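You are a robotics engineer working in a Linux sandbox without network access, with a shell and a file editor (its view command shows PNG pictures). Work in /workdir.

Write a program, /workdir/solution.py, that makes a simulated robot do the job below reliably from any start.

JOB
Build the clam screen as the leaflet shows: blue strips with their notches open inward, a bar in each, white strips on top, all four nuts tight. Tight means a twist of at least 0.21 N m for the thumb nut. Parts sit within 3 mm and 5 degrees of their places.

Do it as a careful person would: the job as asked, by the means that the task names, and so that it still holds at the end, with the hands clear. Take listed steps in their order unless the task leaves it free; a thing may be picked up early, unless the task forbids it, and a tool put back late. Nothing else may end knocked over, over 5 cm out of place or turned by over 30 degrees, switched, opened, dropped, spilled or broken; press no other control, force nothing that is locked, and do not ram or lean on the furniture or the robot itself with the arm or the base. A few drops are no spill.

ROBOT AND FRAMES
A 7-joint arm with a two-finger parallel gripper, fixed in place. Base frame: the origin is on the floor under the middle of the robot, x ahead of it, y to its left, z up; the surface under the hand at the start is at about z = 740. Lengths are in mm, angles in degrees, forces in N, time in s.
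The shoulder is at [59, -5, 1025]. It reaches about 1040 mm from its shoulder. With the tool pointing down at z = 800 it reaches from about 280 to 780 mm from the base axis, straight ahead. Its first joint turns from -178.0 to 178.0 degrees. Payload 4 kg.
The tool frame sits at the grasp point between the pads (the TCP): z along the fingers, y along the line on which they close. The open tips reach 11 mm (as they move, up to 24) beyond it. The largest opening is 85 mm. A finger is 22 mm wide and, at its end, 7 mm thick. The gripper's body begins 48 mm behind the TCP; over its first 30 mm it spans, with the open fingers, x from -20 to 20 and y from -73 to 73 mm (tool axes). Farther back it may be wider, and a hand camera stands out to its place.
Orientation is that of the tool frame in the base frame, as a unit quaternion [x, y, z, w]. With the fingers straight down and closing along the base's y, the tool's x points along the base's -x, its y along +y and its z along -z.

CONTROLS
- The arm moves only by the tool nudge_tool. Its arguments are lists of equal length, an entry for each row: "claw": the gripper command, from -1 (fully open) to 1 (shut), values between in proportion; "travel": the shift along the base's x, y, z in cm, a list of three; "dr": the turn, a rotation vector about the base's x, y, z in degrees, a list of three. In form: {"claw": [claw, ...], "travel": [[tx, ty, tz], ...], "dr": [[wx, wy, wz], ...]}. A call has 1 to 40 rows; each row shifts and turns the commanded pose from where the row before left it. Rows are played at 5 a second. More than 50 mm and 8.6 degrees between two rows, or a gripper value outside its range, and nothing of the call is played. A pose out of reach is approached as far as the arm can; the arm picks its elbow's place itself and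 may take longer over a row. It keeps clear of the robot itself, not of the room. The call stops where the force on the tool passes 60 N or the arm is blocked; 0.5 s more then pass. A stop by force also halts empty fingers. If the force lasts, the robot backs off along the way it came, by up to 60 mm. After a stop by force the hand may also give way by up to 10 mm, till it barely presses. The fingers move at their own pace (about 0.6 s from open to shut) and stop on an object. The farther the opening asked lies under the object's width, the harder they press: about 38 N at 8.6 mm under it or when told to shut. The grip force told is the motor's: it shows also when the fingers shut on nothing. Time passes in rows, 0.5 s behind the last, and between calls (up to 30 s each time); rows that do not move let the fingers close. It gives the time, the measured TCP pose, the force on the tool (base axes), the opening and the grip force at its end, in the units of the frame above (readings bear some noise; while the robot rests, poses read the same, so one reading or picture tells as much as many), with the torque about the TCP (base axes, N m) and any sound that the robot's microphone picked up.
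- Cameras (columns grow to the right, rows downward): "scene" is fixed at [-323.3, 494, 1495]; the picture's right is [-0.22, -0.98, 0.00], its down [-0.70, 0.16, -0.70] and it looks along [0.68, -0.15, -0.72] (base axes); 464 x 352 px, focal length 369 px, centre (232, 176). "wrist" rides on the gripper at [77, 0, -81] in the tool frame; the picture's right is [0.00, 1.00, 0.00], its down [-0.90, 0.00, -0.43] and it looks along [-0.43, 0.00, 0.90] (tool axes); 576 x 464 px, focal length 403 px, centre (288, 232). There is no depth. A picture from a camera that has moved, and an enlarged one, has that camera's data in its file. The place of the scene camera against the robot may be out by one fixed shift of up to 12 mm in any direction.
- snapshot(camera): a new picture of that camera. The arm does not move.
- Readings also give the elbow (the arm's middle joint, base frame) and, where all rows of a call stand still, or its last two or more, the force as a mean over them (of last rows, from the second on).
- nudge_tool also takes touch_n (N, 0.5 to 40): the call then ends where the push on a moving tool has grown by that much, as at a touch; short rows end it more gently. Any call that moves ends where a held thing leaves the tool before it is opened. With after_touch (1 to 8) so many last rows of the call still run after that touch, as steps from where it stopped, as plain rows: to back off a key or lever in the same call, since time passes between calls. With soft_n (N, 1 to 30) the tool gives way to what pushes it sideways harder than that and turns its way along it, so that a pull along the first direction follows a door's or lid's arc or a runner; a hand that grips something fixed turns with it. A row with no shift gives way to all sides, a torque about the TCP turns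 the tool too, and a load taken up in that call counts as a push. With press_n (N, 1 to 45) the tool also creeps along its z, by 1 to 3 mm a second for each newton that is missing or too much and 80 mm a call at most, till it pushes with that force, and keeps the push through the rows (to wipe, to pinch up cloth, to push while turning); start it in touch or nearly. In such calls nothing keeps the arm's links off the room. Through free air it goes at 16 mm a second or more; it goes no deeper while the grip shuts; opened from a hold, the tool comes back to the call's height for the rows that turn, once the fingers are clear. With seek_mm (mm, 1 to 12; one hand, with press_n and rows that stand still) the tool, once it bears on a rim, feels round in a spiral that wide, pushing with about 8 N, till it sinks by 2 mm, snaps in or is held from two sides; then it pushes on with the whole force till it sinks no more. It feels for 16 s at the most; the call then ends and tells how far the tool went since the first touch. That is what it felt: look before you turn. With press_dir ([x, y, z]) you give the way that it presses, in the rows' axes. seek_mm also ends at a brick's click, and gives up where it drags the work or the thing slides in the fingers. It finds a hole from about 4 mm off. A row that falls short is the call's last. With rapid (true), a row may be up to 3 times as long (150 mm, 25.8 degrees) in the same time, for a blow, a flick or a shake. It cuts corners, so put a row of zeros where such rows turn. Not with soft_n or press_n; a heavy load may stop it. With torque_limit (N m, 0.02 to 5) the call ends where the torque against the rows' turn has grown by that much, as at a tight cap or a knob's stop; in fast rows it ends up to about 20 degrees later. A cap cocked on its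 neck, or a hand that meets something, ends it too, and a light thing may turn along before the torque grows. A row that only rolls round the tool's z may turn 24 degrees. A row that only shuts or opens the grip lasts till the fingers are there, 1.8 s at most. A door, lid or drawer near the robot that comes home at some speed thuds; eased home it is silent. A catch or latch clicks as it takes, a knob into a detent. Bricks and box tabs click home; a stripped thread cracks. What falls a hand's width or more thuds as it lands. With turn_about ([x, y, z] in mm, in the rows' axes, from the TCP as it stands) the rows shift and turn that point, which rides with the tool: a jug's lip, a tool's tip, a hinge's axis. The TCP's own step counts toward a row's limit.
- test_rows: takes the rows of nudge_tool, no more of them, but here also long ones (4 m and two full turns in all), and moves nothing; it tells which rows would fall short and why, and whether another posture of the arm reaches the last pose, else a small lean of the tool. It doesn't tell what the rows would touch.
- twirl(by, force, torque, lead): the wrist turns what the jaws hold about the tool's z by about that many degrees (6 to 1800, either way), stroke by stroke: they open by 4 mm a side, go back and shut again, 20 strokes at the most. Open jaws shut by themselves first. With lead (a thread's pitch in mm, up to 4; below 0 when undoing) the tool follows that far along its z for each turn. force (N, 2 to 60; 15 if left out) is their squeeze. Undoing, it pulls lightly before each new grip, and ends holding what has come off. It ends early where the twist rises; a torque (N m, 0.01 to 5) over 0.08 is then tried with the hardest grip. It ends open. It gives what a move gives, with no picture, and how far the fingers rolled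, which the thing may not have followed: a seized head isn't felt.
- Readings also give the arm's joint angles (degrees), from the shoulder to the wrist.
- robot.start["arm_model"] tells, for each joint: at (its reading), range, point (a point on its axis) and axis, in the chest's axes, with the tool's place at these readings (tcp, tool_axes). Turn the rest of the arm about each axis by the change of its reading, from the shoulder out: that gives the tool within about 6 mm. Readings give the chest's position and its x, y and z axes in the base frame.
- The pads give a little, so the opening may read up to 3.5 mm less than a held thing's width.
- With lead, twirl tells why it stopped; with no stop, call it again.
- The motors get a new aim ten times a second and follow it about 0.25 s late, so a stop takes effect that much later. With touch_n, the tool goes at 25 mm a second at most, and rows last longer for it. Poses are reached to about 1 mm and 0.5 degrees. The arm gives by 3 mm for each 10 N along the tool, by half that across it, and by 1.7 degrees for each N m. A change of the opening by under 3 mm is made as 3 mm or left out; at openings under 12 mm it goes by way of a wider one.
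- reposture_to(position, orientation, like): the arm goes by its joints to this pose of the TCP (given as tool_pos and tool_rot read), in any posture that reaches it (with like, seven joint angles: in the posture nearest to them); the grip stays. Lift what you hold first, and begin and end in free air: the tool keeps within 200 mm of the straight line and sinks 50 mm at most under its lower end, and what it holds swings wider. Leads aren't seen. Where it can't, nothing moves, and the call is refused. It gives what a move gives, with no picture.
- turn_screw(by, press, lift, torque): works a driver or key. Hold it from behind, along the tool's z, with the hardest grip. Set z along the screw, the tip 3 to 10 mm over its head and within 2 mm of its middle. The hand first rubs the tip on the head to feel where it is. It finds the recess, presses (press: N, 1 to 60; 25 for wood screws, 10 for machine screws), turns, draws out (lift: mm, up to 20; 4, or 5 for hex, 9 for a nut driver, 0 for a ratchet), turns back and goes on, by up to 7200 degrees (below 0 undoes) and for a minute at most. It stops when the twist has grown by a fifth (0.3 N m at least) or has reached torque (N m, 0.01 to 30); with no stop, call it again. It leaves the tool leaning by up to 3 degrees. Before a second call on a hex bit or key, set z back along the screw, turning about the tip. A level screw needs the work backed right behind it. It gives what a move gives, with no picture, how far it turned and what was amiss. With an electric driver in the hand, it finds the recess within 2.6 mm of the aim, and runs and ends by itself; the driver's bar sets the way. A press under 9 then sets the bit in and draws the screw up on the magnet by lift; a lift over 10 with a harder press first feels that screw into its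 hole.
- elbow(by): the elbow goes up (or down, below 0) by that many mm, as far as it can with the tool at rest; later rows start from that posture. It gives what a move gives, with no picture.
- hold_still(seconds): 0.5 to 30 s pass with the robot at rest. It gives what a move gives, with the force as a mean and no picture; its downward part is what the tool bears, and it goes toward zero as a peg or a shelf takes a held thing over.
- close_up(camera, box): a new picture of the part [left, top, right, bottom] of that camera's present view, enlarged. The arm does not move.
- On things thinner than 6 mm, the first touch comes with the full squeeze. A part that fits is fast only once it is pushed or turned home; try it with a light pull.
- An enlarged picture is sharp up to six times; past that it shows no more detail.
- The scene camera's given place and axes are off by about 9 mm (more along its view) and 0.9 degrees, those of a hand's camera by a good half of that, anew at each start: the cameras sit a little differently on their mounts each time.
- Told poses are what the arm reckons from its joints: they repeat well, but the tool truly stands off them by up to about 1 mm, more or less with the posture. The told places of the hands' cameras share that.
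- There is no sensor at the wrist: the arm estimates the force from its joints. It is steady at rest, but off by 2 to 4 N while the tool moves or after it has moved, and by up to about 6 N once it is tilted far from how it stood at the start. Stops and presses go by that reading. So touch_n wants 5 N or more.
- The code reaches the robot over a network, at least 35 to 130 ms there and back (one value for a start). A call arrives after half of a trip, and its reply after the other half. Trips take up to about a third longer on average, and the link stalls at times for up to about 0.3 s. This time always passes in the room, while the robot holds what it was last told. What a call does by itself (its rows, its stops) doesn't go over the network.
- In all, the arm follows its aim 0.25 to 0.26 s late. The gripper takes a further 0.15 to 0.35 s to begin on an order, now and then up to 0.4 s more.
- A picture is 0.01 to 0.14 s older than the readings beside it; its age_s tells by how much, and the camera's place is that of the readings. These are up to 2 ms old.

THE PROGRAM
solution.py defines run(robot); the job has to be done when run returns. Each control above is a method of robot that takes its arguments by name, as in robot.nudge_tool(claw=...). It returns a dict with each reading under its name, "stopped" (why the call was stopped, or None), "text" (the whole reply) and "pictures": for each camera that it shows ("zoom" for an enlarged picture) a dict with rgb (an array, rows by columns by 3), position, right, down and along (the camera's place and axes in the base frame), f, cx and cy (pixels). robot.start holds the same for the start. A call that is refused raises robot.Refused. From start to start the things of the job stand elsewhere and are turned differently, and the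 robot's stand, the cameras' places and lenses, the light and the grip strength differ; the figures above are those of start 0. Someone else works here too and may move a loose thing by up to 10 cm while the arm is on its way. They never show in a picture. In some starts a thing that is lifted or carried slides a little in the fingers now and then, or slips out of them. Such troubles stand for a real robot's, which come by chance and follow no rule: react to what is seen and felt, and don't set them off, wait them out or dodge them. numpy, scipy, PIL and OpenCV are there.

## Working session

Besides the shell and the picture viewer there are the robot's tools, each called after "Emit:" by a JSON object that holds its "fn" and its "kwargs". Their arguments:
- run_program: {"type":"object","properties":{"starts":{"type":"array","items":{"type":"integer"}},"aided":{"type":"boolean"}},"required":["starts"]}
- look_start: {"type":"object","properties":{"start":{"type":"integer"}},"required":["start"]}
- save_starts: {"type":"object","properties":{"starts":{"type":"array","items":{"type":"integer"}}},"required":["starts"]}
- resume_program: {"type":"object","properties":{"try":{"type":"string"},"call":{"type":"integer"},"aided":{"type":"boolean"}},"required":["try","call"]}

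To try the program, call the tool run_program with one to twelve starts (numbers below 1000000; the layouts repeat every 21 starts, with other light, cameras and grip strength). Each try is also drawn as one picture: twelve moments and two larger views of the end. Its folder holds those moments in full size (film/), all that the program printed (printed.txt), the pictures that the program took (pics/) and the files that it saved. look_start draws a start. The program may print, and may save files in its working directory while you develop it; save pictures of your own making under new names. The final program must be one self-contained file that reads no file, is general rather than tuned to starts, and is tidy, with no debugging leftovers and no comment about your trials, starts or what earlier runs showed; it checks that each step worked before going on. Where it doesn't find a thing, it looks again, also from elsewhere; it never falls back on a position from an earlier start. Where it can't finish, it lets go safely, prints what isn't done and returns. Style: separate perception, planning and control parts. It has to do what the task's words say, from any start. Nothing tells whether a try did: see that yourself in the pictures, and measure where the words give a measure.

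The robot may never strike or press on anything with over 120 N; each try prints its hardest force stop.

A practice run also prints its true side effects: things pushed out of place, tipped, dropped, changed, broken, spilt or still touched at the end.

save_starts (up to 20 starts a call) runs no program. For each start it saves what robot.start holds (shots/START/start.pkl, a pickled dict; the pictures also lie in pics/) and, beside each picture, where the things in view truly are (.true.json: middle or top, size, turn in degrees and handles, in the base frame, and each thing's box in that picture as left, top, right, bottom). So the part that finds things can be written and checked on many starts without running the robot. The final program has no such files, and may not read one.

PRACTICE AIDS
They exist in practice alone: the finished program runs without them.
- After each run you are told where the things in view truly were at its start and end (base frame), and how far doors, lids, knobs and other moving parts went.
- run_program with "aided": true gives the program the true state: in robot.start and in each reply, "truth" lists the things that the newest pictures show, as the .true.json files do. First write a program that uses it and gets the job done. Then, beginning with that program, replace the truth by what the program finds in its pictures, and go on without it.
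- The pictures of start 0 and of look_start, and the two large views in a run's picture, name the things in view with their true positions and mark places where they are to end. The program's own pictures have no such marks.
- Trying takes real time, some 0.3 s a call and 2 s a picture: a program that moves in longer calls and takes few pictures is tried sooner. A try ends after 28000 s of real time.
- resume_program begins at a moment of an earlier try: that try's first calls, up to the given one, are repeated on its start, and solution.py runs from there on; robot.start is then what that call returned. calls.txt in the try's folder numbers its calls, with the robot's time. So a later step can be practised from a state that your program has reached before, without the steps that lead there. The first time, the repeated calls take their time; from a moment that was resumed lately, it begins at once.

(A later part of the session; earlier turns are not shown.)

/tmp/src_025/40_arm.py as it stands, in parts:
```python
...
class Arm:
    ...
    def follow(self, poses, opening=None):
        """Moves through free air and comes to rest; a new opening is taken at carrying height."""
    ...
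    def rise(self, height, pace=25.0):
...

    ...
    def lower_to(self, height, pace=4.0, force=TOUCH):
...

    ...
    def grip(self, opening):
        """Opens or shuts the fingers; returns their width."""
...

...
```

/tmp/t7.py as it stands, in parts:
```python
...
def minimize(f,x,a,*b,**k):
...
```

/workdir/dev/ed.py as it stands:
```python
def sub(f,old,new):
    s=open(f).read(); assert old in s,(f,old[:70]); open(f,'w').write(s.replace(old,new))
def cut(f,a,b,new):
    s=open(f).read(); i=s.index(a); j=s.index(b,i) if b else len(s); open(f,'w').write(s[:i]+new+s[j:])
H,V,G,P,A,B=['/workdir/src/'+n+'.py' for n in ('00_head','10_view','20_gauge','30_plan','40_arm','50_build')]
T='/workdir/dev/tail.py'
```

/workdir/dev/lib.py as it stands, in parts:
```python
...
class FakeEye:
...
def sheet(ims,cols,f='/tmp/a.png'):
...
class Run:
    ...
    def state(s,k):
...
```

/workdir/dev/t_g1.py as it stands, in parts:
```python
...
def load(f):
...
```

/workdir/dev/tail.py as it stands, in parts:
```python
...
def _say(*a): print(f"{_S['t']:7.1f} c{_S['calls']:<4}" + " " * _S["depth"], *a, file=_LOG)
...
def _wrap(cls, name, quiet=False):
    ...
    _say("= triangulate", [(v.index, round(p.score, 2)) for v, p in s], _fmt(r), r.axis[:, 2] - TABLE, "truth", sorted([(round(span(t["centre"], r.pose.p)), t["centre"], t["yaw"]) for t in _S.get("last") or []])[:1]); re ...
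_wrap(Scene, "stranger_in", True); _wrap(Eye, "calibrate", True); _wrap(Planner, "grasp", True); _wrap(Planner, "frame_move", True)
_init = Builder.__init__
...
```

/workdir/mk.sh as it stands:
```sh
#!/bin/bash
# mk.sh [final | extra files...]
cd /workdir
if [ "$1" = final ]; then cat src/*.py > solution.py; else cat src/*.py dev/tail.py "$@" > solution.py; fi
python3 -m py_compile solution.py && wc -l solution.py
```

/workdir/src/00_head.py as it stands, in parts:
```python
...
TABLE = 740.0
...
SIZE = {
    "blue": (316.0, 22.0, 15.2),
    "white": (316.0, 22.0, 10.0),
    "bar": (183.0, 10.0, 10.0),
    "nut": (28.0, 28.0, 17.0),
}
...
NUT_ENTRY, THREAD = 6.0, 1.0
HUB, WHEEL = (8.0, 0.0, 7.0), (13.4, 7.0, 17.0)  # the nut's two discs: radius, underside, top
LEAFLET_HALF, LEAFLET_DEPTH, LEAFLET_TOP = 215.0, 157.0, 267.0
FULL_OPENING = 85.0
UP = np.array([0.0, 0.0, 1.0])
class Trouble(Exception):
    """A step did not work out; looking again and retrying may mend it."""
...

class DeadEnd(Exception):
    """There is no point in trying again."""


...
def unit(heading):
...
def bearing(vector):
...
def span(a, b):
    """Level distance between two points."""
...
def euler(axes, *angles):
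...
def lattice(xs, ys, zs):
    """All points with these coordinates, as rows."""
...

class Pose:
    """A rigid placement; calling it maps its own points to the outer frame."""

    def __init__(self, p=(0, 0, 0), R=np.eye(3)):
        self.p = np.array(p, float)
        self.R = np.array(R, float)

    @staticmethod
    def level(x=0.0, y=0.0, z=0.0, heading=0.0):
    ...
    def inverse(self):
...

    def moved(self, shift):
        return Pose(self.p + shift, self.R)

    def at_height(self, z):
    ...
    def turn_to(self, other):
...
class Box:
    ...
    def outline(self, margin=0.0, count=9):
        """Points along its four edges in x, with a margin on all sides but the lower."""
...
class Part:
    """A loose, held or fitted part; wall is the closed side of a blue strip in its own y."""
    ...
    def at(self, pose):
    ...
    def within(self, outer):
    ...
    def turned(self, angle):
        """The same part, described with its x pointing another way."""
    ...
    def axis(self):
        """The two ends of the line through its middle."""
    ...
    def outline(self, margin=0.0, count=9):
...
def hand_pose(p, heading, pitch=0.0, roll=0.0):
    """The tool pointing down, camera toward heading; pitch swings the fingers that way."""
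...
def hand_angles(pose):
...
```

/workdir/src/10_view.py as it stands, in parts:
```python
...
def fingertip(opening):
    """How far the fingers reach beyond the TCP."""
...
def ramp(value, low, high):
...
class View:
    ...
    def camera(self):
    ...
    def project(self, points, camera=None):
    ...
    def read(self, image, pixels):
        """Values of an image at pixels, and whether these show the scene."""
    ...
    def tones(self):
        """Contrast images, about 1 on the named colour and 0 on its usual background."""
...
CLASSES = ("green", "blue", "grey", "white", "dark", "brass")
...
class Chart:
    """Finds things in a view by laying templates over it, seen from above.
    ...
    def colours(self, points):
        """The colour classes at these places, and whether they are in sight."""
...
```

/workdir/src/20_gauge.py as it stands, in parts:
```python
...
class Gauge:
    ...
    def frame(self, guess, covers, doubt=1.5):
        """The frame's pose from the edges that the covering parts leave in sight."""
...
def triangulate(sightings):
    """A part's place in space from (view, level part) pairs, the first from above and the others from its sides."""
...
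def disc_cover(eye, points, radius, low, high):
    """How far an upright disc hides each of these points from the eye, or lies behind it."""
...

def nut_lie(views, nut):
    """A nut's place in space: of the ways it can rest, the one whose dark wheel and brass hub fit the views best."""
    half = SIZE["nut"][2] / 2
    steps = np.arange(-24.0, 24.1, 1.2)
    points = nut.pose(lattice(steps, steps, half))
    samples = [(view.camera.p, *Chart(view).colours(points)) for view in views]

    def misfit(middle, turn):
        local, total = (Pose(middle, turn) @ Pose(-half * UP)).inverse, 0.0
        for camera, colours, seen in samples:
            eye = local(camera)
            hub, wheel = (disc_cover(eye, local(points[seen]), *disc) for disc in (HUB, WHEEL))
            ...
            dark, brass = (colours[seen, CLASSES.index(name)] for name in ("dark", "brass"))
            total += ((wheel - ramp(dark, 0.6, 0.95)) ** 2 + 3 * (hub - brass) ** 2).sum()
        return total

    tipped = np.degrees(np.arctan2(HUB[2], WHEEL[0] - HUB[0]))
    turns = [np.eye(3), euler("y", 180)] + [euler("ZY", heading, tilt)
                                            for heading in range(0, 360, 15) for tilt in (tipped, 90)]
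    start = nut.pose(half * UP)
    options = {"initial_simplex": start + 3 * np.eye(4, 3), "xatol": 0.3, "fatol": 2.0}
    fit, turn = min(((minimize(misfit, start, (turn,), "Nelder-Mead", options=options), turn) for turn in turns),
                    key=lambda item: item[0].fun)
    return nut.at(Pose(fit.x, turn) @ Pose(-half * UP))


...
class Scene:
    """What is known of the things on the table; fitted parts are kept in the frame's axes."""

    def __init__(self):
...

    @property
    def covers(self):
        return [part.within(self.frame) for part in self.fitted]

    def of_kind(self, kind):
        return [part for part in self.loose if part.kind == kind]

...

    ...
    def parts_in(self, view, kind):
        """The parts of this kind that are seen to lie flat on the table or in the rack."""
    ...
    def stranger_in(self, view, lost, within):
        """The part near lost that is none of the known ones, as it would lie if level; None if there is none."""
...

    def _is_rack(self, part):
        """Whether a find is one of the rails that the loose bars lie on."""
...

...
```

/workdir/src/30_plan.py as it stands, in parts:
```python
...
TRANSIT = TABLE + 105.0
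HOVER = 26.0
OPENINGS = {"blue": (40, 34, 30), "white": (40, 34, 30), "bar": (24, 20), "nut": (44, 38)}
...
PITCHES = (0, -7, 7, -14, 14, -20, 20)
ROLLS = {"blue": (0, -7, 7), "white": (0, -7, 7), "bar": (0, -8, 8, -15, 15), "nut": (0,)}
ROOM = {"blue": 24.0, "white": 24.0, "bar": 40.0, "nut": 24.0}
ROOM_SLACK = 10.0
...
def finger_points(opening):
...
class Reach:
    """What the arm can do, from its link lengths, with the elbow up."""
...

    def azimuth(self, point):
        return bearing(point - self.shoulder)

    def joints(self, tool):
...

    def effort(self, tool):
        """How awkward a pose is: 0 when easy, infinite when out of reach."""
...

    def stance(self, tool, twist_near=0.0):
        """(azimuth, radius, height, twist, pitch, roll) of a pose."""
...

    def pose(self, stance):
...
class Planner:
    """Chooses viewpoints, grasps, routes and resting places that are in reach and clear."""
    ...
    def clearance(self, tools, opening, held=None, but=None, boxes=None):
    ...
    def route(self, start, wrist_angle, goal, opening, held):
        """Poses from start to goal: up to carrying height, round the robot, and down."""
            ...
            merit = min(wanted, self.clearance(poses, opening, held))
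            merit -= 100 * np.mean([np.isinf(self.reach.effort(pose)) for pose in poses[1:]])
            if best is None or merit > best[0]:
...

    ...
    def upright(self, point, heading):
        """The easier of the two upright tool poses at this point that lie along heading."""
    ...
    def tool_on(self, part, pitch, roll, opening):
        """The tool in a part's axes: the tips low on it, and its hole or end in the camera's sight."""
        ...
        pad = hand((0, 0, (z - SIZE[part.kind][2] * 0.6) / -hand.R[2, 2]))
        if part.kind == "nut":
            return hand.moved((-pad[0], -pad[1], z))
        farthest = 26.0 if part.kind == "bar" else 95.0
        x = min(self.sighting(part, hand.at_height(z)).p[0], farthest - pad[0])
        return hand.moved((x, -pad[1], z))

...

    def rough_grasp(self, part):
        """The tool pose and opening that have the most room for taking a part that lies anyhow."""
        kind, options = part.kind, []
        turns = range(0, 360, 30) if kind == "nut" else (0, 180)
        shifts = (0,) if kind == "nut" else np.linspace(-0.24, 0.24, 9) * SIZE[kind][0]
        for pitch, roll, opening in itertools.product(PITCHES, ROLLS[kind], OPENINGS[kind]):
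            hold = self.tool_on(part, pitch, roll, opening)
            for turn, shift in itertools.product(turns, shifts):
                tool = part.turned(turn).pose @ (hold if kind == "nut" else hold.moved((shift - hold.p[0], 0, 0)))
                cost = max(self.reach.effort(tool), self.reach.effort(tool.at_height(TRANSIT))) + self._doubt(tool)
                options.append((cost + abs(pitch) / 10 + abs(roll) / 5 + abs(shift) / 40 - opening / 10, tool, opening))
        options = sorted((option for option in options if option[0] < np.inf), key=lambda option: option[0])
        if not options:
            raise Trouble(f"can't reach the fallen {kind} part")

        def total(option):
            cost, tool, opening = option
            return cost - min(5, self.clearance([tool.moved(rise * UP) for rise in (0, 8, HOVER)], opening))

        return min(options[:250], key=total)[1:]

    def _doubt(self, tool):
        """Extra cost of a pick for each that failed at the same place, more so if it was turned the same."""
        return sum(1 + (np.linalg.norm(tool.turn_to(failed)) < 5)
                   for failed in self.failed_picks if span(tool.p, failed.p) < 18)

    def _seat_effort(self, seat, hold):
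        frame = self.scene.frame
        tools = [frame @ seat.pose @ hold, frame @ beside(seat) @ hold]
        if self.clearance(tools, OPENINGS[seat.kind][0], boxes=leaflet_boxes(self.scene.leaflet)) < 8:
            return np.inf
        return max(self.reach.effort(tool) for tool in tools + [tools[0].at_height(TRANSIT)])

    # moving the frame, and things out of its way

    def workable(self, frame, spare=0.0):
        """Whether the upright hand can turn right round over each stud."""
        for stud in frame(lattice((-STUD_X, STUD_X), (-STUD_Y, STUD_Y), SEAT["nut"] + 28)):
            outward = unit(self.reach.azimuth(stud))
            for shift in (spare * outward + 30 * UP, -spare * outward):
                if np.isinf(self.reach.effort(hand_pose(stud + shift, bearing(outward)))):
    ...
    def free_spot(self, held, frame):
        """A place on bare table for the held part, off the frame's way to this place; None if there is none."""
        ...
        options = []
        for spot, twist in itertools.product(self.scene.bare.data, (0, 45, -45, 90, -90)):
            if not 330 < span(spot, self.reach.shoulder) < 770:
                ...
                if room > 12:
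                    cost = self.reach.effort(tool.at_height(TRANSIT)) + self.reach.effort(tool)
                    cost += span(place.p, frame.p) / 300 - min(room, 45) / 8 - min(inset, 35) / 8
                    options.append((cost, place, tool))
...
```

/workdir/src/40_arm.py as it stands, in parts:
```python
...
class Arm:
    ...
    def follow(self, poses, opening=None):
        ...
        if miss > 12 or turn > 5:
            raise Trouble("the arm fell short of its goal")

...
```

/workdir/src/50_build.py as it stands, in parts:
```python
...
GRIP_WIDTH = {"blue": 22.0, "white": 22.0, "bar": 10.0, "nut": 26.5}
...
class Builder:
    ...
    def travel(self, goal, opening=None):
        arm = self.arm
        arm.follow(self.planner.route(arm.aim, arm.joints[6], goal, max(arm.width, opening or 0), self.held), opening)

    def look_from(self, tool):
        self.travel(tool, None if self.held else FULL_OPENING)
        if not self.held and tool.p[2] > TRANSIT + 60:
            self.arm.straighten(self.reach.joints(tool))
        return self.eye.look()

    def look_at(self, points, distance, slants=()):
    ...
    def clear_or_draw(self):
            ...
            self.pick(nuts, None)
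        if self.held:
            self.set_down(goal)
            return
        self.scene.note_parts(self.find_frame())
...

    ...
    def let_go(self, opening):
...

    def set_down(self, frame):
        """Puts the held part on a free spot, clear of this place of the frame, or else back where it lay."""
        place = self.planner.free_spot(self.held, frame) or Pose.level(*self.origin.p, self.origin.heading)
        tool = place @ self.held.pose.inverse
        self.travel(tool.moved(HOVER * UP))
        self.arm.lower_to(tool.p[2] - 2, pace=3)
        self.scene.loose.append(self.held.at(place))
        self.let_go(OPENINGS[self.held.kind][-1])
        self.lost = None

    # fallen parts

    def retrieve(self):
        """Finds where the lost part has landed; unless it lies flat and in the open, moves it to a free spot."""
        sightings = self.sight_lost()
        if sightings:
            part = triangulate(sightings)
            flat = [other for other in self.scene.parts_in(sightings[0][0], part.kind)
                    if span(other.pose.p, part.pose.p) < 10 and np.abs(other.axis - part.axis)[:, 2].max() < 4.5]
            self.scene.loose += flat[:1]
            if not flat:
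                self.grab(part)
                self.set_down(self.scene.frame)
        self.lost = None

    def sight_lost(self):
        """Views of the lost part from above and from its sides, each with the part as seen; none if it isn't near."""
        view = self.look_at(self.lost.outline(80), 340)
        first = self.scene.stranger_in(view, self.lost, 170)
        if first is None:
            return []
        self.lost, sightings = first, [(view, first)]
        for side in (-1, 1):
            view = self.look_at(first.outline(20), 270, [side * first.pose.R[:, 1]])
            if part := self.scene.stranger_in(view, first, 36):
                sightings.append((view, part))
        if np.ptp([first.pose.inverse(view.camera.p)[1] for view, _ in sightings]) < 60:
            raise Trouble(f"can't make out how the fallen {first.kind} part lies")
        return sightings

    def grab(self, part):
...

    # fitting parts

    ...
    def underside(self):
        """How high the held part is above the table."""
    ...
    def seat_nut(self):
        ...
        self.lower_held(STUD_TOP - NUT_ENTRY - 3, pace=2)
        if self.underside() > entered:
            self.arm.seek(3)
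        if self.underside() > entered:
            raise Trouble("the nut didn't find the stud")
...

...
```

View /tmp/a.png

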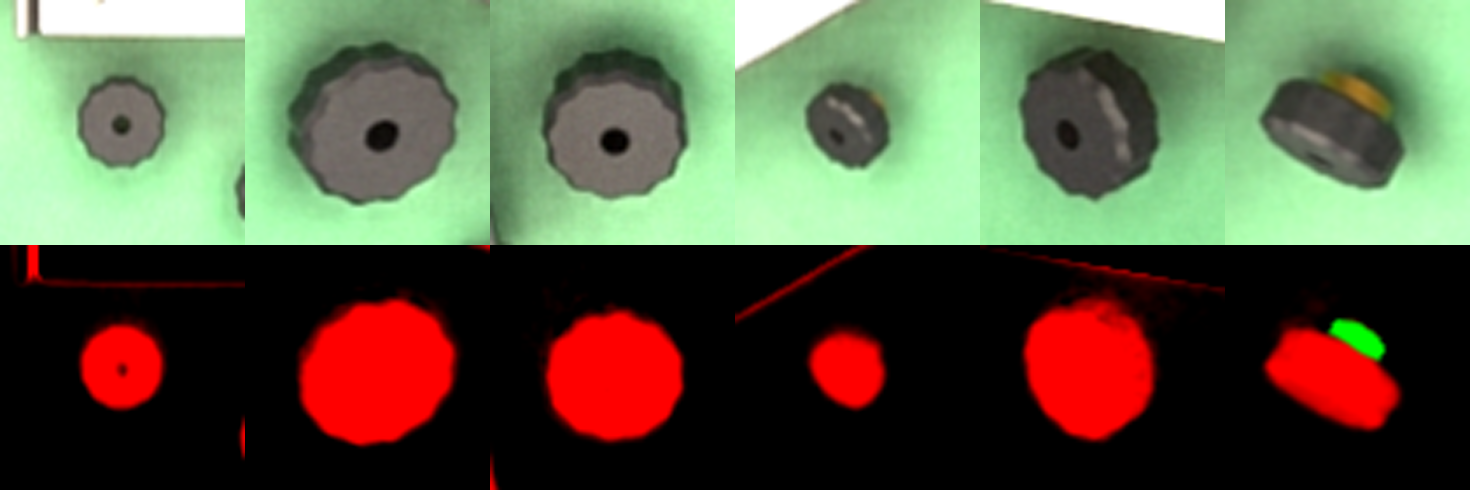

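```bash
cd /workdir && cat > /tmp/e6.py <<'EOF'
exec(open('/workdir/dev/ed.py').read())
sub(G, "ramp(dark, 0.6, 0.95)) ** 2 + 3 * (hub", "ramp(dark, 0.5, 0.95)) ** 2 + 6 * (hub")
sub(H, "HUB, WHEEL = (8.0, 0.0, 7.0), (13.4, 7.0, 17.0)", "HUB, WHEEL = (8.0, 0.0, 6.0), (13.8, 6.0, 17.0)")
sub(H, '''class DeadEnd(''', '''class Shortfall(Trouble):
    """The arm didn't get to the pose that it was sent to."""


class DeadEnd(''')
sub(H, '''    def moved(self, shift):''', '''    @property
    def tilt(self):
        return float(np.degrees(np.arccos(np.clip(self.R[2, 2], -1, 1))))

    def moved(self, shift):''')
sub(A, 'raise Trouble("the arm fell short', 'raise Shortfall("the arm fell short')
# reach
sub(P, '''axis=1)

    def azimuth''', '''axis=1)
        self.shortfalls = []

    def azimuth''')
cut(P, '    def effort(self', '    def stance', '''    def excess(self, joints):
        """By how many degrees a posture goes beyond what the arm follows reliably."""
        if joints is None:
            return 60.0
        lean, swing, bend = joints[1], abs(joints[4]), joints[5]
        return max(0.0, (10 - lean) / 4, swing - 65, 12 - bend, bend - 108)

    def effort(self, tool):
        """How awkward a pose is: 0 when easy, more where the arm has fallen short, infinite when out of reach."""
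        joints = self.joints(tool)
        if self.excess(joints) > 0:
            return np.inf
        elbow, swing, bend, twist = np.abs(joints[3:])
        strain = (ramp(elbow, 36, 21) + ramp(elbow, 130, 140) + ramp(swing, 30, 65) + ramp(bend, 30, 12)
                  + ramp(twist, 135, 180) + ramp(twist, 110, 150) * ramp(bend, 80, 100))
        failures = sum(np.linalg.norm(tool.p - other.p) < 90 and np.linalg.norm(tool.turn_to(other)) < 25
                       for other in self.shortfalls)
        return float(2 * strain + twist / 200 + 5 * failures)

''')
sub(P, "merit -= 100 * np.mean([np.isinf(self.reach.effort(pose)) for pose in poses[1:]])",
       "merit -= 5 * max(self.reach.excess(self.reach.joints(pose)) for pose in poses[1:] or poses)")
sub(P, "itertools.product(self.scene.bare.data, (0, 45, -45, 90, -90))", "itertools.product(self.scene.bare.data, range(-135, 181, 45))")
sub(P, '''    def _doubt(self''', '''    def righting_grasp(self, nut):
        """The tool pose for taking a tipped nut, and the pitch to swing it to so that the nut falls nearer upright.

        None if there is no room for that where the nut lies.
        """
        tilt, middle, options = nut.pose.tilt, nut.pose((0, 0, np.mean(WHEEL[1:]))), []
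        floor = max(TABLE, min(nut.pose(rim(*disc))[:, 2].min() for disc in (HUB, WHEEL)) - 4)
        headings = range(0, 360, 15) if tilt > 170 else bearing(nut.pose.R[:, 2]) + np.array([0, 180])
        for heading, first, last in itertools.product(headings, SWING, SWING):
            take, leave = (hand_pose((0, 0, 0), heading, pitch) for pitch in (first, last))
            left = (leave @ take.inverse @ nut.pose).tilt
            if left < 25 or (tilt > 170 and left < 106):
                tool = take.moved(middle - take((0, 0, fingertip(WHEEL[0] * 2) - 9)))
                tool = tool.moved(max(0, floor + 1.5 - tool(finger_points(WHEEL[0] * 2))[:, 2].min()) * UP)
                cost = max(self.reach.effort(tool), self.reach.effort(tool.at_height(TRANSIT))) + self._doubt(tool)
                options.append((cost + left / 4 + (abs(first) + abs(last)) / 40, tool, last))
        for cost, tool, last in sorted(options, key=lambda option: option[0]):
            if cost < np.inf and self.clearance([tool.moved(rise * UP) for rise in (0, 8, HOVER)], 44) > 3:
                return tool, last
        return None

    def _doubt(self''')
sub(P, '''ROOM = {''', '''SWING = (-30, -20, -10, 0, 15, 25, 35, 45, 55)
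ROOM = {''')
sub(H, '''class Pose:''', '''def rim(radius, *heights):
    """Points on level circles round the z axis."""
    return np.vstack([radius * unit(np.arange(0.0, 360.0, 15.0)) + z * UP for z in heights])


class Pose:''')
# builder
sub(B, '''        arm.follow(self.planner.route(arm.aim, arm.joints[6], goal, max(arm.width, opening or 0), self.held), opening)
''', '''        route = self.planner.route(arm.aim, arm.joints[6], goal, max(arm.width, opening or 0), self.held)
        try:
            arm.follow(route, opening)
        except Shortfall:
            self.reach.shortfalls.append(goal)
            raise
''')
sub(B, '''        self.travel(tool, None if self.held else FULL_OPENING)
        if not self.held and tool.p[2] > TRANSIT + 60:
''', '''        with contextlib.suppress(Shortfall):
            self.travel(tool, None if self.held else FULL_OPENING)
        if not self.held and self.arm.pose.p[2] > TRANSIT + 60:
''')
cut(B, '    def set_down(self', '    # fitting parts', '''    def set_down(self, frame):
        """Puts the held part on a free spot, off the frame's way to this place, or else back where it lay."""
        place = self.planner.free_spot(self.held, frame) or Pose.level(*self.origin.p, self.origin.heading)
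        tool = place @ self.held.pose.inverse
        self.travel(tool.moved(HOVER * UP))
        self.arm.lower_to(tool.p[2] - 2, pace=3)
        part = self.held.at(place)
        self.let_go(OPENINGS[part.kind][0 if part.kind == "nut" else -1])
        return part

    # fallen parts

    def retrieve(self):
        """Finds where the lost part has landed, and moves it till it lies the right way up and in the open."""
        for _ in range(6):
            sightings = self.sight_lost()
            if not sightings:
                break
            view, seen = sightings[0]
            part = nut_lie([view for view, _ in sightings], seen) if seen.kind == "nut" else triangulate(sightings)
            if flat := self.scene.lying_flat(view, part):
                self.scene.loose.append(flat)
                break
            righting = part.kind == "nut" and part.pose.tilt > 1 and self.planner.righting_grasp(part)
            if righting:
                self.grab_to_right(part, *righting)
            else:
                self.grab(part, *self.planner.rough_grasp(part))
            self.lost = self.set_down(self.scene.frame)
        self.lost = None

    def sight_lost(self):
        """Views of the lost part from above and from its sides, each with the part as seen; none if it isn't near."""
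        view = self.look_at(self.lost.outline(80), 340)
        first = self.scene.stranger_in(view, self.lost, 170)
        if first is None:
            return []
        self.lost, sightings = first, [(view, first)]
        for side in (0, 120, 240) if first.kind == "nut" else (90, 270):
            view = self.look_at(first.outline(20), 240, [unit(first.pose.heading + side)])
            if part := self.scene.stranger_in(view, first, 36):
                sightings.append((view, part))
        if np.ptp([first.pose.inverse(view.camera.p)[1] for view, _ in sightings]) < 60:
            raise Trouble(f"can't make out how the fallen {first.kind} part lies")
        return sightings

    def grab(self, part, tool, opening):
        """Takes hold of a part whose pose is only roughly known; returns the tool's pose at that moment."""
        self.planner.failed_picks.append(tool)
        self.travel(tool.moved(HOVER * UP), opening)
        self.arm.lower_to(tool.p[2] - 1, pace=3)
        if not 6 < self.arm.grip(0) < GRIP_WIDTH[part.kind] + 4:
            raise Trouble(f"missed the fallen {part.kind} part")
        tool = self.arm.pose
        self.held = part.within(tool.inverse)
        self.arm.rise(30, pace=8)
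        return tool

    def grab_to_right(self, nut, tool, pitch):
        """Takes a tipped nut, and notes it as if it were held level when the hand has this pitch."""
        tool = self.grab(nut, tool, 44)
        swung = hand_pose(tool.p, hand_angles(tool)[0], pitch)
        points = np.vstack([(swung @ self.held.pose)(rim(*disc)) for disc in (HUB, WHEEL)])
        lowest = min(points[:, 2].min(), swung(finger_points(44))[:, 2].min() - 2)
        self.held = nut.at(swung.inverse @ Pose.level(*points.mean(0)[:2], lowest, swung.heading))

''')
sub(B, '''        if self.held:
            self.set_down(goal)
''', '''        if self.held:
            self.scene.loose.append(self.set_down(goal))
''')
sub(B, '''            self.set_down(self.scene.frame)
        elif self.lost:
''', '''            self.lost = self.set_down(self.scene.frame)
        if self.lost:
''')
sub(B, '''        if self.underside() > entered:
            raise Trouble("the nut didn't find the stud")
''', '''        place = (self.arm.pose @ self.held.pose).p
        if self.underside() > entered or span(place, self.scene.frame(self.seat.pose.p)) > 5:
            raise Trouble("the nut didn't find the stud")
''')
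sub(G, '''    def _is_rack(self''', '''    def lying_flat(self, view, part):
        """The loose part that this one is, if it is seen to lie flat and the right way up; otherwise None."""
        for other in self.parts_in(view, part.kind):
            high = np.abs(other.axis - part.axis)[:, 2].max() > (7 if part.kind == "nut" else 5)
            if span(other.pose.p, part.pose.p) < 12 and part.pose.tilt < 3 and not high:
                return other
        return None

    def _is_rack(self''')
sub(T, '_wrap(Scene, "stranger_in", True);', '''_nl = nut_lie
def nut_lie(vs, n):
    r = _nl(vs, n); _REC.append(("lie", vs[0].index, _pk.dumps((([v.index for v in vs], n, r), {}))))
    _say("= nut_lie", [v.index for v in vs], r.pose((0, 0, 8.5)), "tilt", round(r.pose.tilt), round(bearing(r.pose.R[:, 2]))); return r
_wrap(Planner, "righting_grasp", True); _wrap(Planner, "free_spot", True); _wrap(Scene, "stranger_in", True);''')
EOF
python3 /tmp/e6.py; ./mk.sh; sed -i '/^ims=/,$d' /tmp/t7.py; cat >> /tmp/t7.py <<'EOF'
st=r.state(105); start=pickle.load(open('shots/0/start.pkl','rb'))
sc=Scene(); sc.__dict__.update(st['scene']); reach=Reach(start); reach.__dict__.update(st['reach']); pl=Planner(sc,FakeEye(),reach)
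for mid,h,t in (((452,270,750),135,46),((254,401,748.5),0,180),((512,213,748.5),0,180),((600,100,754),40,90),((330,370,754),140,90),((330,370,754),50,90),((330,370,750),50,46),((150,560,748.5),0,180)):
    nut=Part('nut',Pose(mid,euler('ZY',h,t))@Pose((0,0,-8.5))); t0=time.process_time(); g=pl.righting_grasp(nut)
    if g is None: print(mid,t,None); continue
    tool,last=g; held=nut.within(tool.inverse); swung=hand_pose(tool.p,hand_angles(tool)[0],last)
    pts=np.vstack([(swung@held.pose)(rim(*d)) for d in (HUB,WHEEL)]); low=pts[:,2].min(); fl=swung(finger_points(44))[:,2].min()
    held2=nut.at(swung.inverse@Pose.level(*pts.mean(0)[:2],min(low,fl-2),swung.heading)); sp=pl.free_spot(held2,sc.frame)
    print(mid,t,tool.p,np.array(hand_angles(tool)),last,'left',round((swung@held.pose).tilt),'finger-nut',round(fl-low,1),reach.joints(tool).round(),sp and (sp.p,reach.joints(sp@held2.pose.inverse).round()),round(time.process_time()-t0,1))
EOF
python3 /tmp/t7.py
```

```text
2079 solution.py
85 3.1 [(351, 46, 30, array([313.6, 422. , 747.1])), (375, 0, 0, array([315. , 423. , 743.8])), (1561, 90, 75, array([314.4, 419.1, 747.6])), (3780, 180, 0, array([315.1, 423. , 747.5]))]
95 3.4 [(919, 180, 0, array([254.5, 400.9, 748.5])), (2157, 90, -165, array([249.2, 399.3, 753.9])), (4324, 46, -30, array([253. , 400.5, 738.6])), (4354, 0, 0, array([253.5, 401.3, 735. ]))]
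105 3.3 [(489, 46, 135, array([451.4, 271.6, 748.1])), (771, 0, 0, array([450.2, 270.7, 743.5])), (1056, 180, 0, array([403.5, 361.7, 523.9])), (1234, 90, 0, array([447.5, 273.7, 751.6]))]
114 3.4 [(671, 180, 0, array([512.2, 213.2, 749.2])), (2044, 90, 180, array([506. , 213.2, 754.3])), (4169, 46, -30, array([509.9, 212.8, 737.7])), (4189, 0, 0, array([511.3, 213. , 735.1]))]
(452, 270, 750) 46 None
(254, 401, 748.5) 180 [255.69 407.32 766.12] [ 75. -30.   0.] 55 left 95 finger-nut 2.2 [67. 60.  0. 70. -4. 80.  6.] (array([230., 520., 740.]), array([  98.,   70.,    0.,   67.,  -48.,   80., -142.])) 7.4
(512, 213, 748.5) 180 [513.69 219.32 766.12] [ 75. -30.   0.] 55 left 95 finger-nut 2.2 [ 37.  61.   0.  67. -19.  77.  30.] (array([230., 520., 740.]), array([  98.,   70.,    0.,   67.,  -48.,   80., -142.])) 7.5
(600, 100, 754) 90 [607.31 106.13 766.12] [ 40. -30.   0.] 55 left 5 finger-nut -0.6 [ 17.  73.   0.  38. -11.  97.  21.] (array([230., 520., 740.]), array([  98.,   70.,    0.,   68.,  -49.,   80., -142.])) 7.3
(330, 370, 754) 90 None
(330, 370, 754) 90 [336.13 377.31 766.12] [ 50. -30.   0.] 55 left 5 finger-nut -0.6 [53. 62.  0. 65.  1. 83. -2.] (array([230., 520., 740.]), array([  98.,   70.,    0.,   68.,  -49.,   80., -142.])) 7.2
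(330, 370, 750) 46 [335.59 376.66 766.12] [ 50. -30.   0.] 15 left 1 finger-nut 4.3 [53. 62.  0. 65.  1. 83. -2.] (array([780., 140., 740.]), array([11., 63.,  0., 57., -0., 46., -0.])) 7.3
(150, 560, 748.5) 180 [155.66 563.27 766.12] [ 30. -30.   0.] 55 left 95 finger-nut 2.2 [ 70.  70.   0.  45.  19.  89. -36.] (array([230., 520., 740.]), array([  98.,   70.,    0.,   67.,  -48.,   80., -142.])) 7.3
```

```bash
cd /workdir && cat > /tmp/t8.py <<'EOF'
exec(open('/workdir/dev/lib.py').read())
r=Run('026_start59')
steps=np.arange(-24,24.1,.6)
def prep(ks,c): 
    P=lattice(c[0]+steps,c[1]+steps,748.5); return P,[(r.view(k).camera.p,*Chart(r.view(k)).colours(P)) for k in ks]
def model(S,pose,d):
    P,sam=S; loc=pose.inverse; out=[]
    for cam,col,seen in sam:
        e=loc(cam); hub,wh=(disc_cover(e,loc(P),*x) for x in ((d[0],0,d[1]),(d[2],d[1],d[3])))
        hub,wh=(hub*(1-wh),wh) if e[2]>d[1] else (hub,wh*(1-hub)); out.append((wh,hub,ramp(col[:,4],.5,.95),col[:,5],seen))
    return out
def mis(S,pose,d): return sum((((w-k)**2+3*(h-b)**2)*s).sum() for w,h,k,b,s in model(S,pose,d))/4
A=prep((86,87,88,89),(315,423)); B=prep((112,115,116,117),(512,213)); C=prep((106,107,108,109),(451,270))
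def poses(x): return Pose((x[0],x[1],740)),Pose((x[2],x[3],740+x[12]),euler('y',180)),Pose(x[4:7],euler('ZY',x[7],x[8]))@Pose((0,0,-8.5))
f=lambda x:sum(mis(S,p,x[9:]) for S,p in zip((A,B,C),poses(x)))
x=np.array([315,423,512.3,213.2,451.5,270.5,749,135,45,8,6,13.5,17.]); x=minimize(f,x,method='Powell',options=dict(maxfev=1500)).x; print(x,f(x))
ims=[]
for S,p in zip((A,B,C),poses(x)):
    for w,h,k,b,s in model(S,p,x[9:]): ims.append(cv2.resize((np.stack([w+.5*h,k+.5*b,b*h],-1).reshape(len(steps),-1,3)*255).clip(0,255).astype(np.uint8),None,fx=2.5,fy=2.5))
sheet(ims,6)
EOF
python3 /tmp/t8.py
```

```text
[314.45 422.87 511.92 212.79 451.24 270.69 751.58 133.8   46.01   8.33   4.06  11.53  16.57] 775.0459598700008
```

View /tmp/a.png

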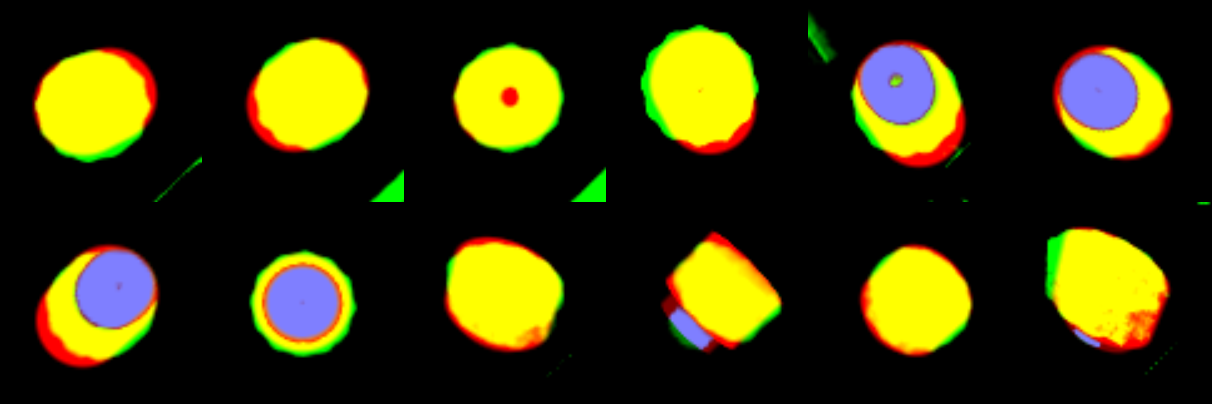

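```bash
cd /workdir && sed -i 's/x=np.array(\[315,423,512.3,213.2,451.5,270.5,749,135,45,8,6,13.5,17.\]); x=minimize(f,x,method=.Powell.,options=dict(maxfev=1500)).x; print(x,f(x))/from scipy.optimize import least_squares\nres=lambda x:np.concatenate([np.r_[(w-k)*s,2*(h-b)*s] for S,p in zip((A,B,C),poses(x)) for w,h,k,b,s in model(S,p,x[9:13])])\nx=np.array([315,423,512.3,213.2,451.5,270.5,750,135,45,8,5,12.5,14.,15.]); x=least_squares(res,x,diff_step=None,x_scale=1,jac="3-point",max_nfev=60).x; print(x,f(x))/; s/740+x\[12\]/740+x[13]/' /tmp/t8.py; python3 /tmp/t8.py; grep -h -A12 '"thumb nut"' shots/0/pics/*true.json | head -30 | tr -d ' \n' | cut -c1-400
```

```text
[314.24 422.99 512.2  212.82 450.85 271.01 752.05 129.61  36.77   8.23   4.99  11.87  14.19  17.76] 680.5579830675681
{"time_s":0.0,"things":[{"name":"screenframe","centre":[434.0,371.0,769.0],"size":[332.0,200.0,58.0],"yaw":-48.0,"tilt":0,"foot_top_z":[740.0,797.0],"box":[143,113,271,217]},{"name":"steelbar","centre":[112.0,705.0,750.0],"size":[10.0,183.0,10.0],"yaw":-34.0,"tilt":0,"foot_top_z":[745.0,755.0],"box":[49,274,124,307]},{"name":"steelbar","centre":[135.0,685.0,750.0],"size":[10.0,183.0,10.0],"yaw":-3
```

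View /tmp/a.png

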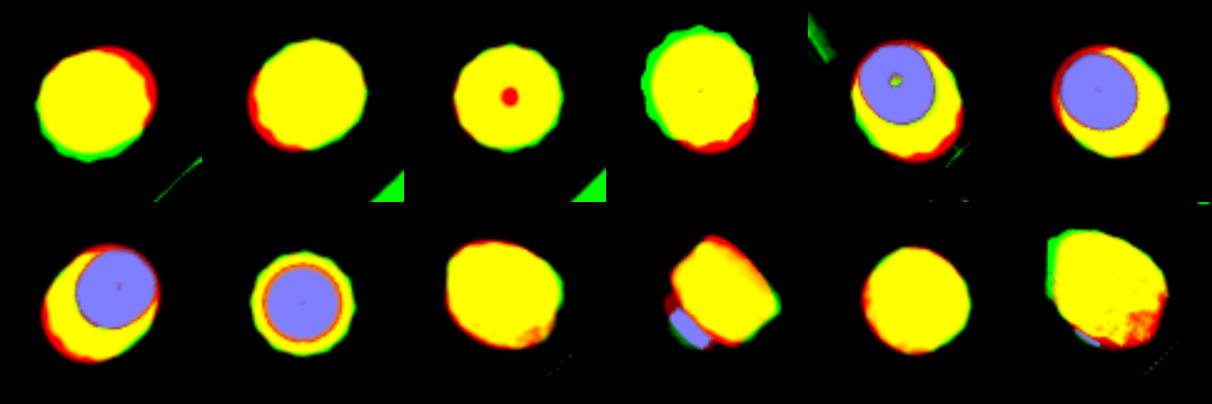

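```bash
cd /workdir && python3 - <<'EOF'
s=open('/tmp/t8.py').read()
s=s.replace("def prep(ks,c): ","def col(v,P):\n    c,seen=Chart(v).colours(P); l=v.read(v.tones['light'],v.project(P))[0]; c[:,4]=np.maximum(ramp(c[:,4],.5,.95),ramp(l,LO+.1,LO)*(1-c[:,5])); return c,seen\nLO=float(sys.argv[1])\ndef prep(ks,c): ").replace("*Chart(r.view(k)).colours(P)","*col(r.view(k),P)").replace("ramp(col[:,4],.5,.95)","col[:,4]")
open('/tmp/t8.py','w').write(s)
EOF
python3 /tmp/t8.py 0.5; python3 /tmp/t8.py 0.35; python3 /tmp/t8.py 0.42
```

```text
[315.59 422.33 512.2  212.87 451.39 271.24 749.05 134.58  53.03   8.44   3.39  13.73  16.24  16.64] 1340.6975982072224
[315.13 422.48 512.19 212.84 451.18 271.01 749.91 135.05  49.43   8.44   3.64  12.62  16.14  16.77] 652.6788252099868
[315.37 422.33 512.2  212.85 451.19 271.11 749.48 134.43  50.85   8.44   3.58  13.18  16.    16.73] 832.7081304225895
```

View /tmp/a.png

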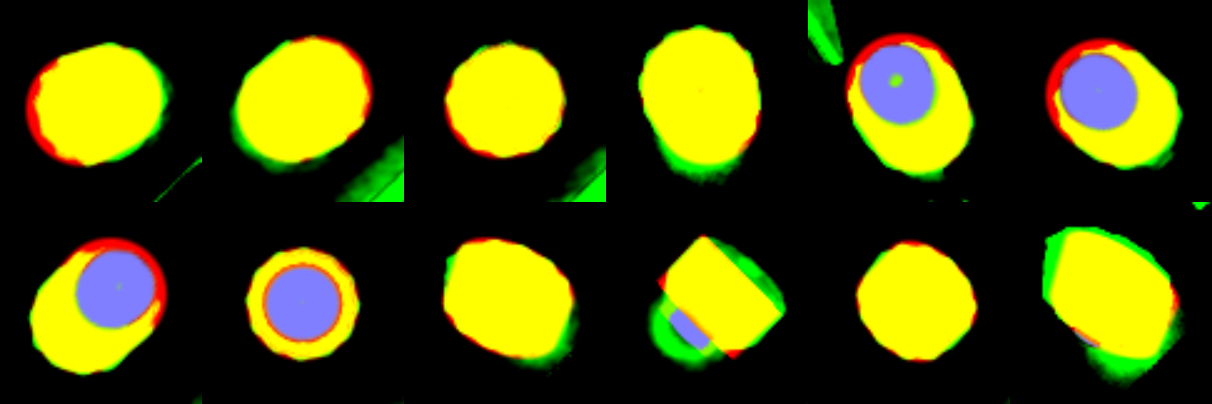

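```bash
cd /workdir && cat > /tmp/e7.py <<'EOF'
exec(open('/workdir/dev/ed.py').read())
sub(H, "HUB, WHEEL = (8.0, 0.0, 6.0), (13.8, 6.0, 17.0)", "HUB, WHEEL = (8.3, 0.0, 5.0), (12.8, 5.0, 16.5)")
cut(G, '    samples = [(view.camera.p', '    tipped = ', '''    samples = []
    for view in views:
        colours, seen = Chart(view).colours(points)
        light = view.read(view.tones["light"], view.project(points[seen]))[0]
        dark, brass = (colours[seen, CLASSES.index(name)] for name in ("dark", "brass"))
        dark = np.maximum(ramp(dark, 0.5, 0.95), ramp(light, 0.42, 0.32) * (1 - brass))
        samples.append((view.camera.p, points[seen], dark, brass))

    def misfit(middle, turn):
        local, total = (Pose(middle, turn) @ Pose(-half * UP)).inverse, 0.0
        for camera, places, dark, brass in samples:
            eye = local(camera)
            hub, wheel = (disc_cover(eye, local(places), *disc) for disc in (HUB, WHEEL))
            hub, wheel = (hub * (1 - wheel), wheel) if eye[2] > HUB[2] else (hub, wheel * (1 - hub))
            total += ((wheel - dark) ** 2 + 6 * (hub - brass) ** 2).sum()
        return total

''')
cut(G, '    start = nut.pose(half', '    return nut.at(Pose(fit.x', '''    start = nut.pose(half * UP)
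    search = {"method": "Nelder-Mead", "bounds": start[:, None] + [(-12, 12), (-12, 12), (-15, 15)],
              "options": {"initial_simplex": start + 3 * np.eye(4, 3), "xatol": 0.3, "fatol": 2.0}}
    fit, turn = min(((minimize(misfit, start, (turn,), **search), turn) for turn in turns),
                    key=lambda item: item[0].fun)
''')
sub(G, '''def nut_lie(views, nut):
    """A nut's place in space: of the ways it can rest, the one whose dark wheel and brass hub fit the views best."""
''', '''def nut_lie(views, nut):
    """A nut's true pose: of the ways it can rest, the one whose dark wheel and brass hub fit the views best."""
''')
cut(P, '    def rough_grasp(self', '    def _doubt', '''    def rough_grasp(self, part):
        """The tool pose and opening for taking a strip or bar that lies anyhow."""
        kind, options = part.kind, []
        for pitch, roll, opening in itertools.product(PITCHES, ROLLS[kind], OPENINGS[kind]):
            hold = self.tool_on(part, pitch, roll, opening)
            for turn, shift in itertools.product((0, 180), np.linspace(-0.24, 0.24, 9) * SIZE[kind][0]):
                tool = part.turned(turn).pose @ hold.moved((shift - hold.p[0], 0, 0))
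                options.append((abs(pitch) / 10 + abs(roll) / 5 + abs(shift) / 40, tool, opening))
        return self._roomiest(options)

    def righting_grasp(self, nut):
        """The tool pose and opening for taking a fallen nut, and the pitch to swing to before letting it go.

        The swing leaves the nut to drop upright, or from upside down onto its rim. Where there is no room
        for that, the nut is only carried off as it lies.
        """
        tilt, middle, options = nut.pose.tilt, nut.pose((0, 0, np.mean(WHEEL[1:]))), []
        floor = max(TABLE, nut.pose(nut_outline())[:, 2].min() - 5)
        for turn, first in itertools.product(range(0, 360, 15), SWING):
            heading = bearing(nut.pose.R[:, 2]) + turn
            hand = hand_pose((0, 0, 0), heading, first)
            tool = hand.moved(middle - hand((0, 0, fingertip(2 * WHEEL[0]) - 9)))
            tool = tool.moved(max(0, floor + 1.5 - tool(finger_points(2 * WHEEL[0]))[:, 2].min()) * UP)
            skew = 8 * abs(hand.R[:, 1] @ nut.pose.R[:, 2])
            for last in SWING:
                left = (hand_pose((0, 0, 0), heading, last) @ hand.inverse @ nut.pose).tilt
                gains = left < 25 or left < tilt - 72
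                if gains or last == first:
                    cost = skew + (left / 10 if gains else 10 + tilt / 20) + (abs(first) + abs(last)) / 40
                    options += [(cost, tool, opening, last) for opening in (44, 38, 33)]
        return self._roomiest(options)

    def _roomiest(self, options):
        """The best of (cost, tool, opening, ...) once effort and lack of room count too; without its cost."""
        rated = [(cost + max(self.reach.effort(tool), self.reach.effort(tool.at_height(TRANSIT)))
                  + self._doubt(tool) - opening / 10, tool, opening, *rest) for cost, tool, opening, *rest in options]
        best, least = None, np.inf
        for cost, tool, opening, *rest in sorted(rated, key=lambda option: option[0]):
            if cost >= least:
                break
            cost += 2 * max(0, 4 - self.clearance([tool.moved(rise * UP) for rise in (0, 8, HOVER)], opening))
            if cost < least:
                best, least = (tool, opening, *rest), cost
        if best is None:
            raise Trouble("can't reach the fallen part")
        return best

''')
cut(H, 'def rim(', 'class Pose:', '''def nut_outline():
    """Points on the edges of the nut's hub and wheel."""
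    spokes = unit(np.arange(0.0, 360.0, 15.0))
    return np.vstack([radius * spokes + z * UP for radius, *heights in (HUB, WHEEL) for z in heights])


''')
sub(P, "cost = self.reach.effort(tool.at_height(TRANSIT)) + self.reach.effort(tool)\n", "cost = 1.5 * (self.reach.effort(tool.at_height(TRANSIT)) + self.reach.effort(tool))\n")
cut(B, '            righting = part.kind', '            self.lost = self.set_down', '''            if part.kind == "nut":
                self.grab_to_right(part, *self.planner.righting_grasp(part))
            else:
                self.grab(part, *self.planner.rough_grasp(part))
''')
cut(B, '    def grab_to_right', '    # fitting parts', '''    def grab_to_right(self, nut, tool, opening, pitch):
        """Takes a fallen nut, and notes it as if it were held level when the hand has this pitch."""
        tool = self.grab(nut, tool, opening)
        swung = hand_pose(tool.p, hand_angles(tool)[0], pitch)
        points = (swung @ self.held.pose)(nut_outline())
        lowest = min(points[:, 2].min(), swung(finger_points(self.arm.width))[:, 2].min() - 2)
        self.held = nut.at(swung.inverse @ Pose.level(*points.mean(0)[:2], lowest, swung.heading))

''')
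EOF
python3 /tmp/e7.py; ./mk.sh; python3 - <<'EOF'
s=open('/tmp/t7.py').read()
s=s.replace("tool,last=g","tool,op,last=g").replace("np.vstack([(swung@held.pose)(rim(*d)) for d in (HUB,WHEEL)])","(swung@held.pose)(nut_outline())").replace("finger_points(44)","finger_points(26)").replace("hand_angles(tool)),last","hand_angles(tool)),op,last")
open('/tmp/t7.py','w').write(s)
EOF
python3 /tmp/t7.py
```

```text
2090 solution.py
85 2.7 [(98, 0, 0, array([315.2, 422.9, 745.6])), (177, 48, 30, array([314. , 422.5, 747. ])), (1423, 90, 0, array([313.9, 423. , 749.2])), (3689, 180, 0, array([315.3, 422.8, 747.3]))]
95 3.0 [(627, 180, 0, array([254.5, 400.9, 747.8])), (2409, 90, -165, array([249.2, 399.2, 754.2])), (4055, 48, -15, array([252.9, 401.1, 740.1])), (4070, 0, 0, array([254.3, 400.8, 738.8]))]
105 2.8 [(319, 48, 135, array([452.6, 271.1, 750.5])), (475, 0, 0, array([451.1, 271.7, 747.2])), (1065, 90, 0, array([448.3, 272. , 749.3])), (3665, 180, 0, array([449.5, 271.1, 737.6]))]
114 3.1 [(338, 180, 0, array([512.4, 213.2, 748.7])), (2256, 90, 180, array([506.2, 213.2, 754.6])), (3876, 48, -15, array([510.4, 213.4, 740.7])), (3882, 0, 0, array([512.1, 213.2, 740. ]))]
(452, 270, 750) 46 [452.29 265.78 766.22] [105.  25.   0.] 33 55 left 24 finger-nut 1.4 [ 18.  45.   0. 106.  45.  36. 126.] (array([230., 520., 740.]), array([  98.,   70.,    0.,   67.,  -49.,   80., -141.])) 8.6
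(254, 401, 748.5) 180 [255.7  407.35 766.18] [ 75. -30.   0.] 44 55 left 95 finger-nut -0.2 [67. 60.  0. 70. -4. 80.  6.] (array([230., 520., 740.]), array([  98.,   70.,    0.,   67.,  -48.,   80., -141.])) 7.7
(512, 213, 748.5) 180 [513.7  219.35 766.18] [ 75. -30.   0.] 44 55 left 95 finger-nut -0.2 [ 37.  61.   0.  67. -19.  77.  30.] (array([230., 520., 740.]), array([  98.,   70.,    0.,   67.,  -48.,   80., -141.])) 7.7
(600, 100, 754) 90 [606.76 105.67 766.18] [ 40. -30.   0.] 44 55 left 5 finger-nut -2.7 [ 17.  73.   0.  38. -11.  97.  21.] (array([230., 520., 740.]), array([  98.,   70.,    0.,   68.,  -49.,   80., -142.])) 7.7
(330, 370, 754) 90 [322.32 374.22 766.18] [155. -30.   0.] 44 55 left 16 finger-nut -1.5 [ 74.  47.   0. 105. -46.  44.  42.] (array([230., 520., 740.]), array([  98.,   69.,    0.,   68.,  -49.,   80., -142.])) 7.8
(330, 370, 754) 90 [335.67 376.76 766.18] [ 50. -30.   0.] 44 55 left 5 finger-nut -2.7 [53. 62.  0. 65.  1. 83. -2.] (array([230., 520., 740.]), array([  98.,   70.,    0.,   68.,  -49.,   80., -142.])) 7.8
(330, 370, 750) 46 [335.27 376.28 766.18] [ 50. -30.   0.] 44 15 left 1 finger-nut 1.7 [53. 62.  0. 66.  1. 83. -2.] (array([780., 140., 740.]), array([11., 63.,  0., 57.,  0., 46.,  0.])) 8.1
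(150, 560, 748.5) 180 [155.69 563.29 766.18] [ 30. -30.   0.] 44 55 left 95 finger-nut -0.2 [ 70.  70.   0.  45.  19.  89. -36.] (array([230., 520., 740.]), array([  98.,   70.,    0.,   67.,  -48.,   80., -141.])) 7.8
```

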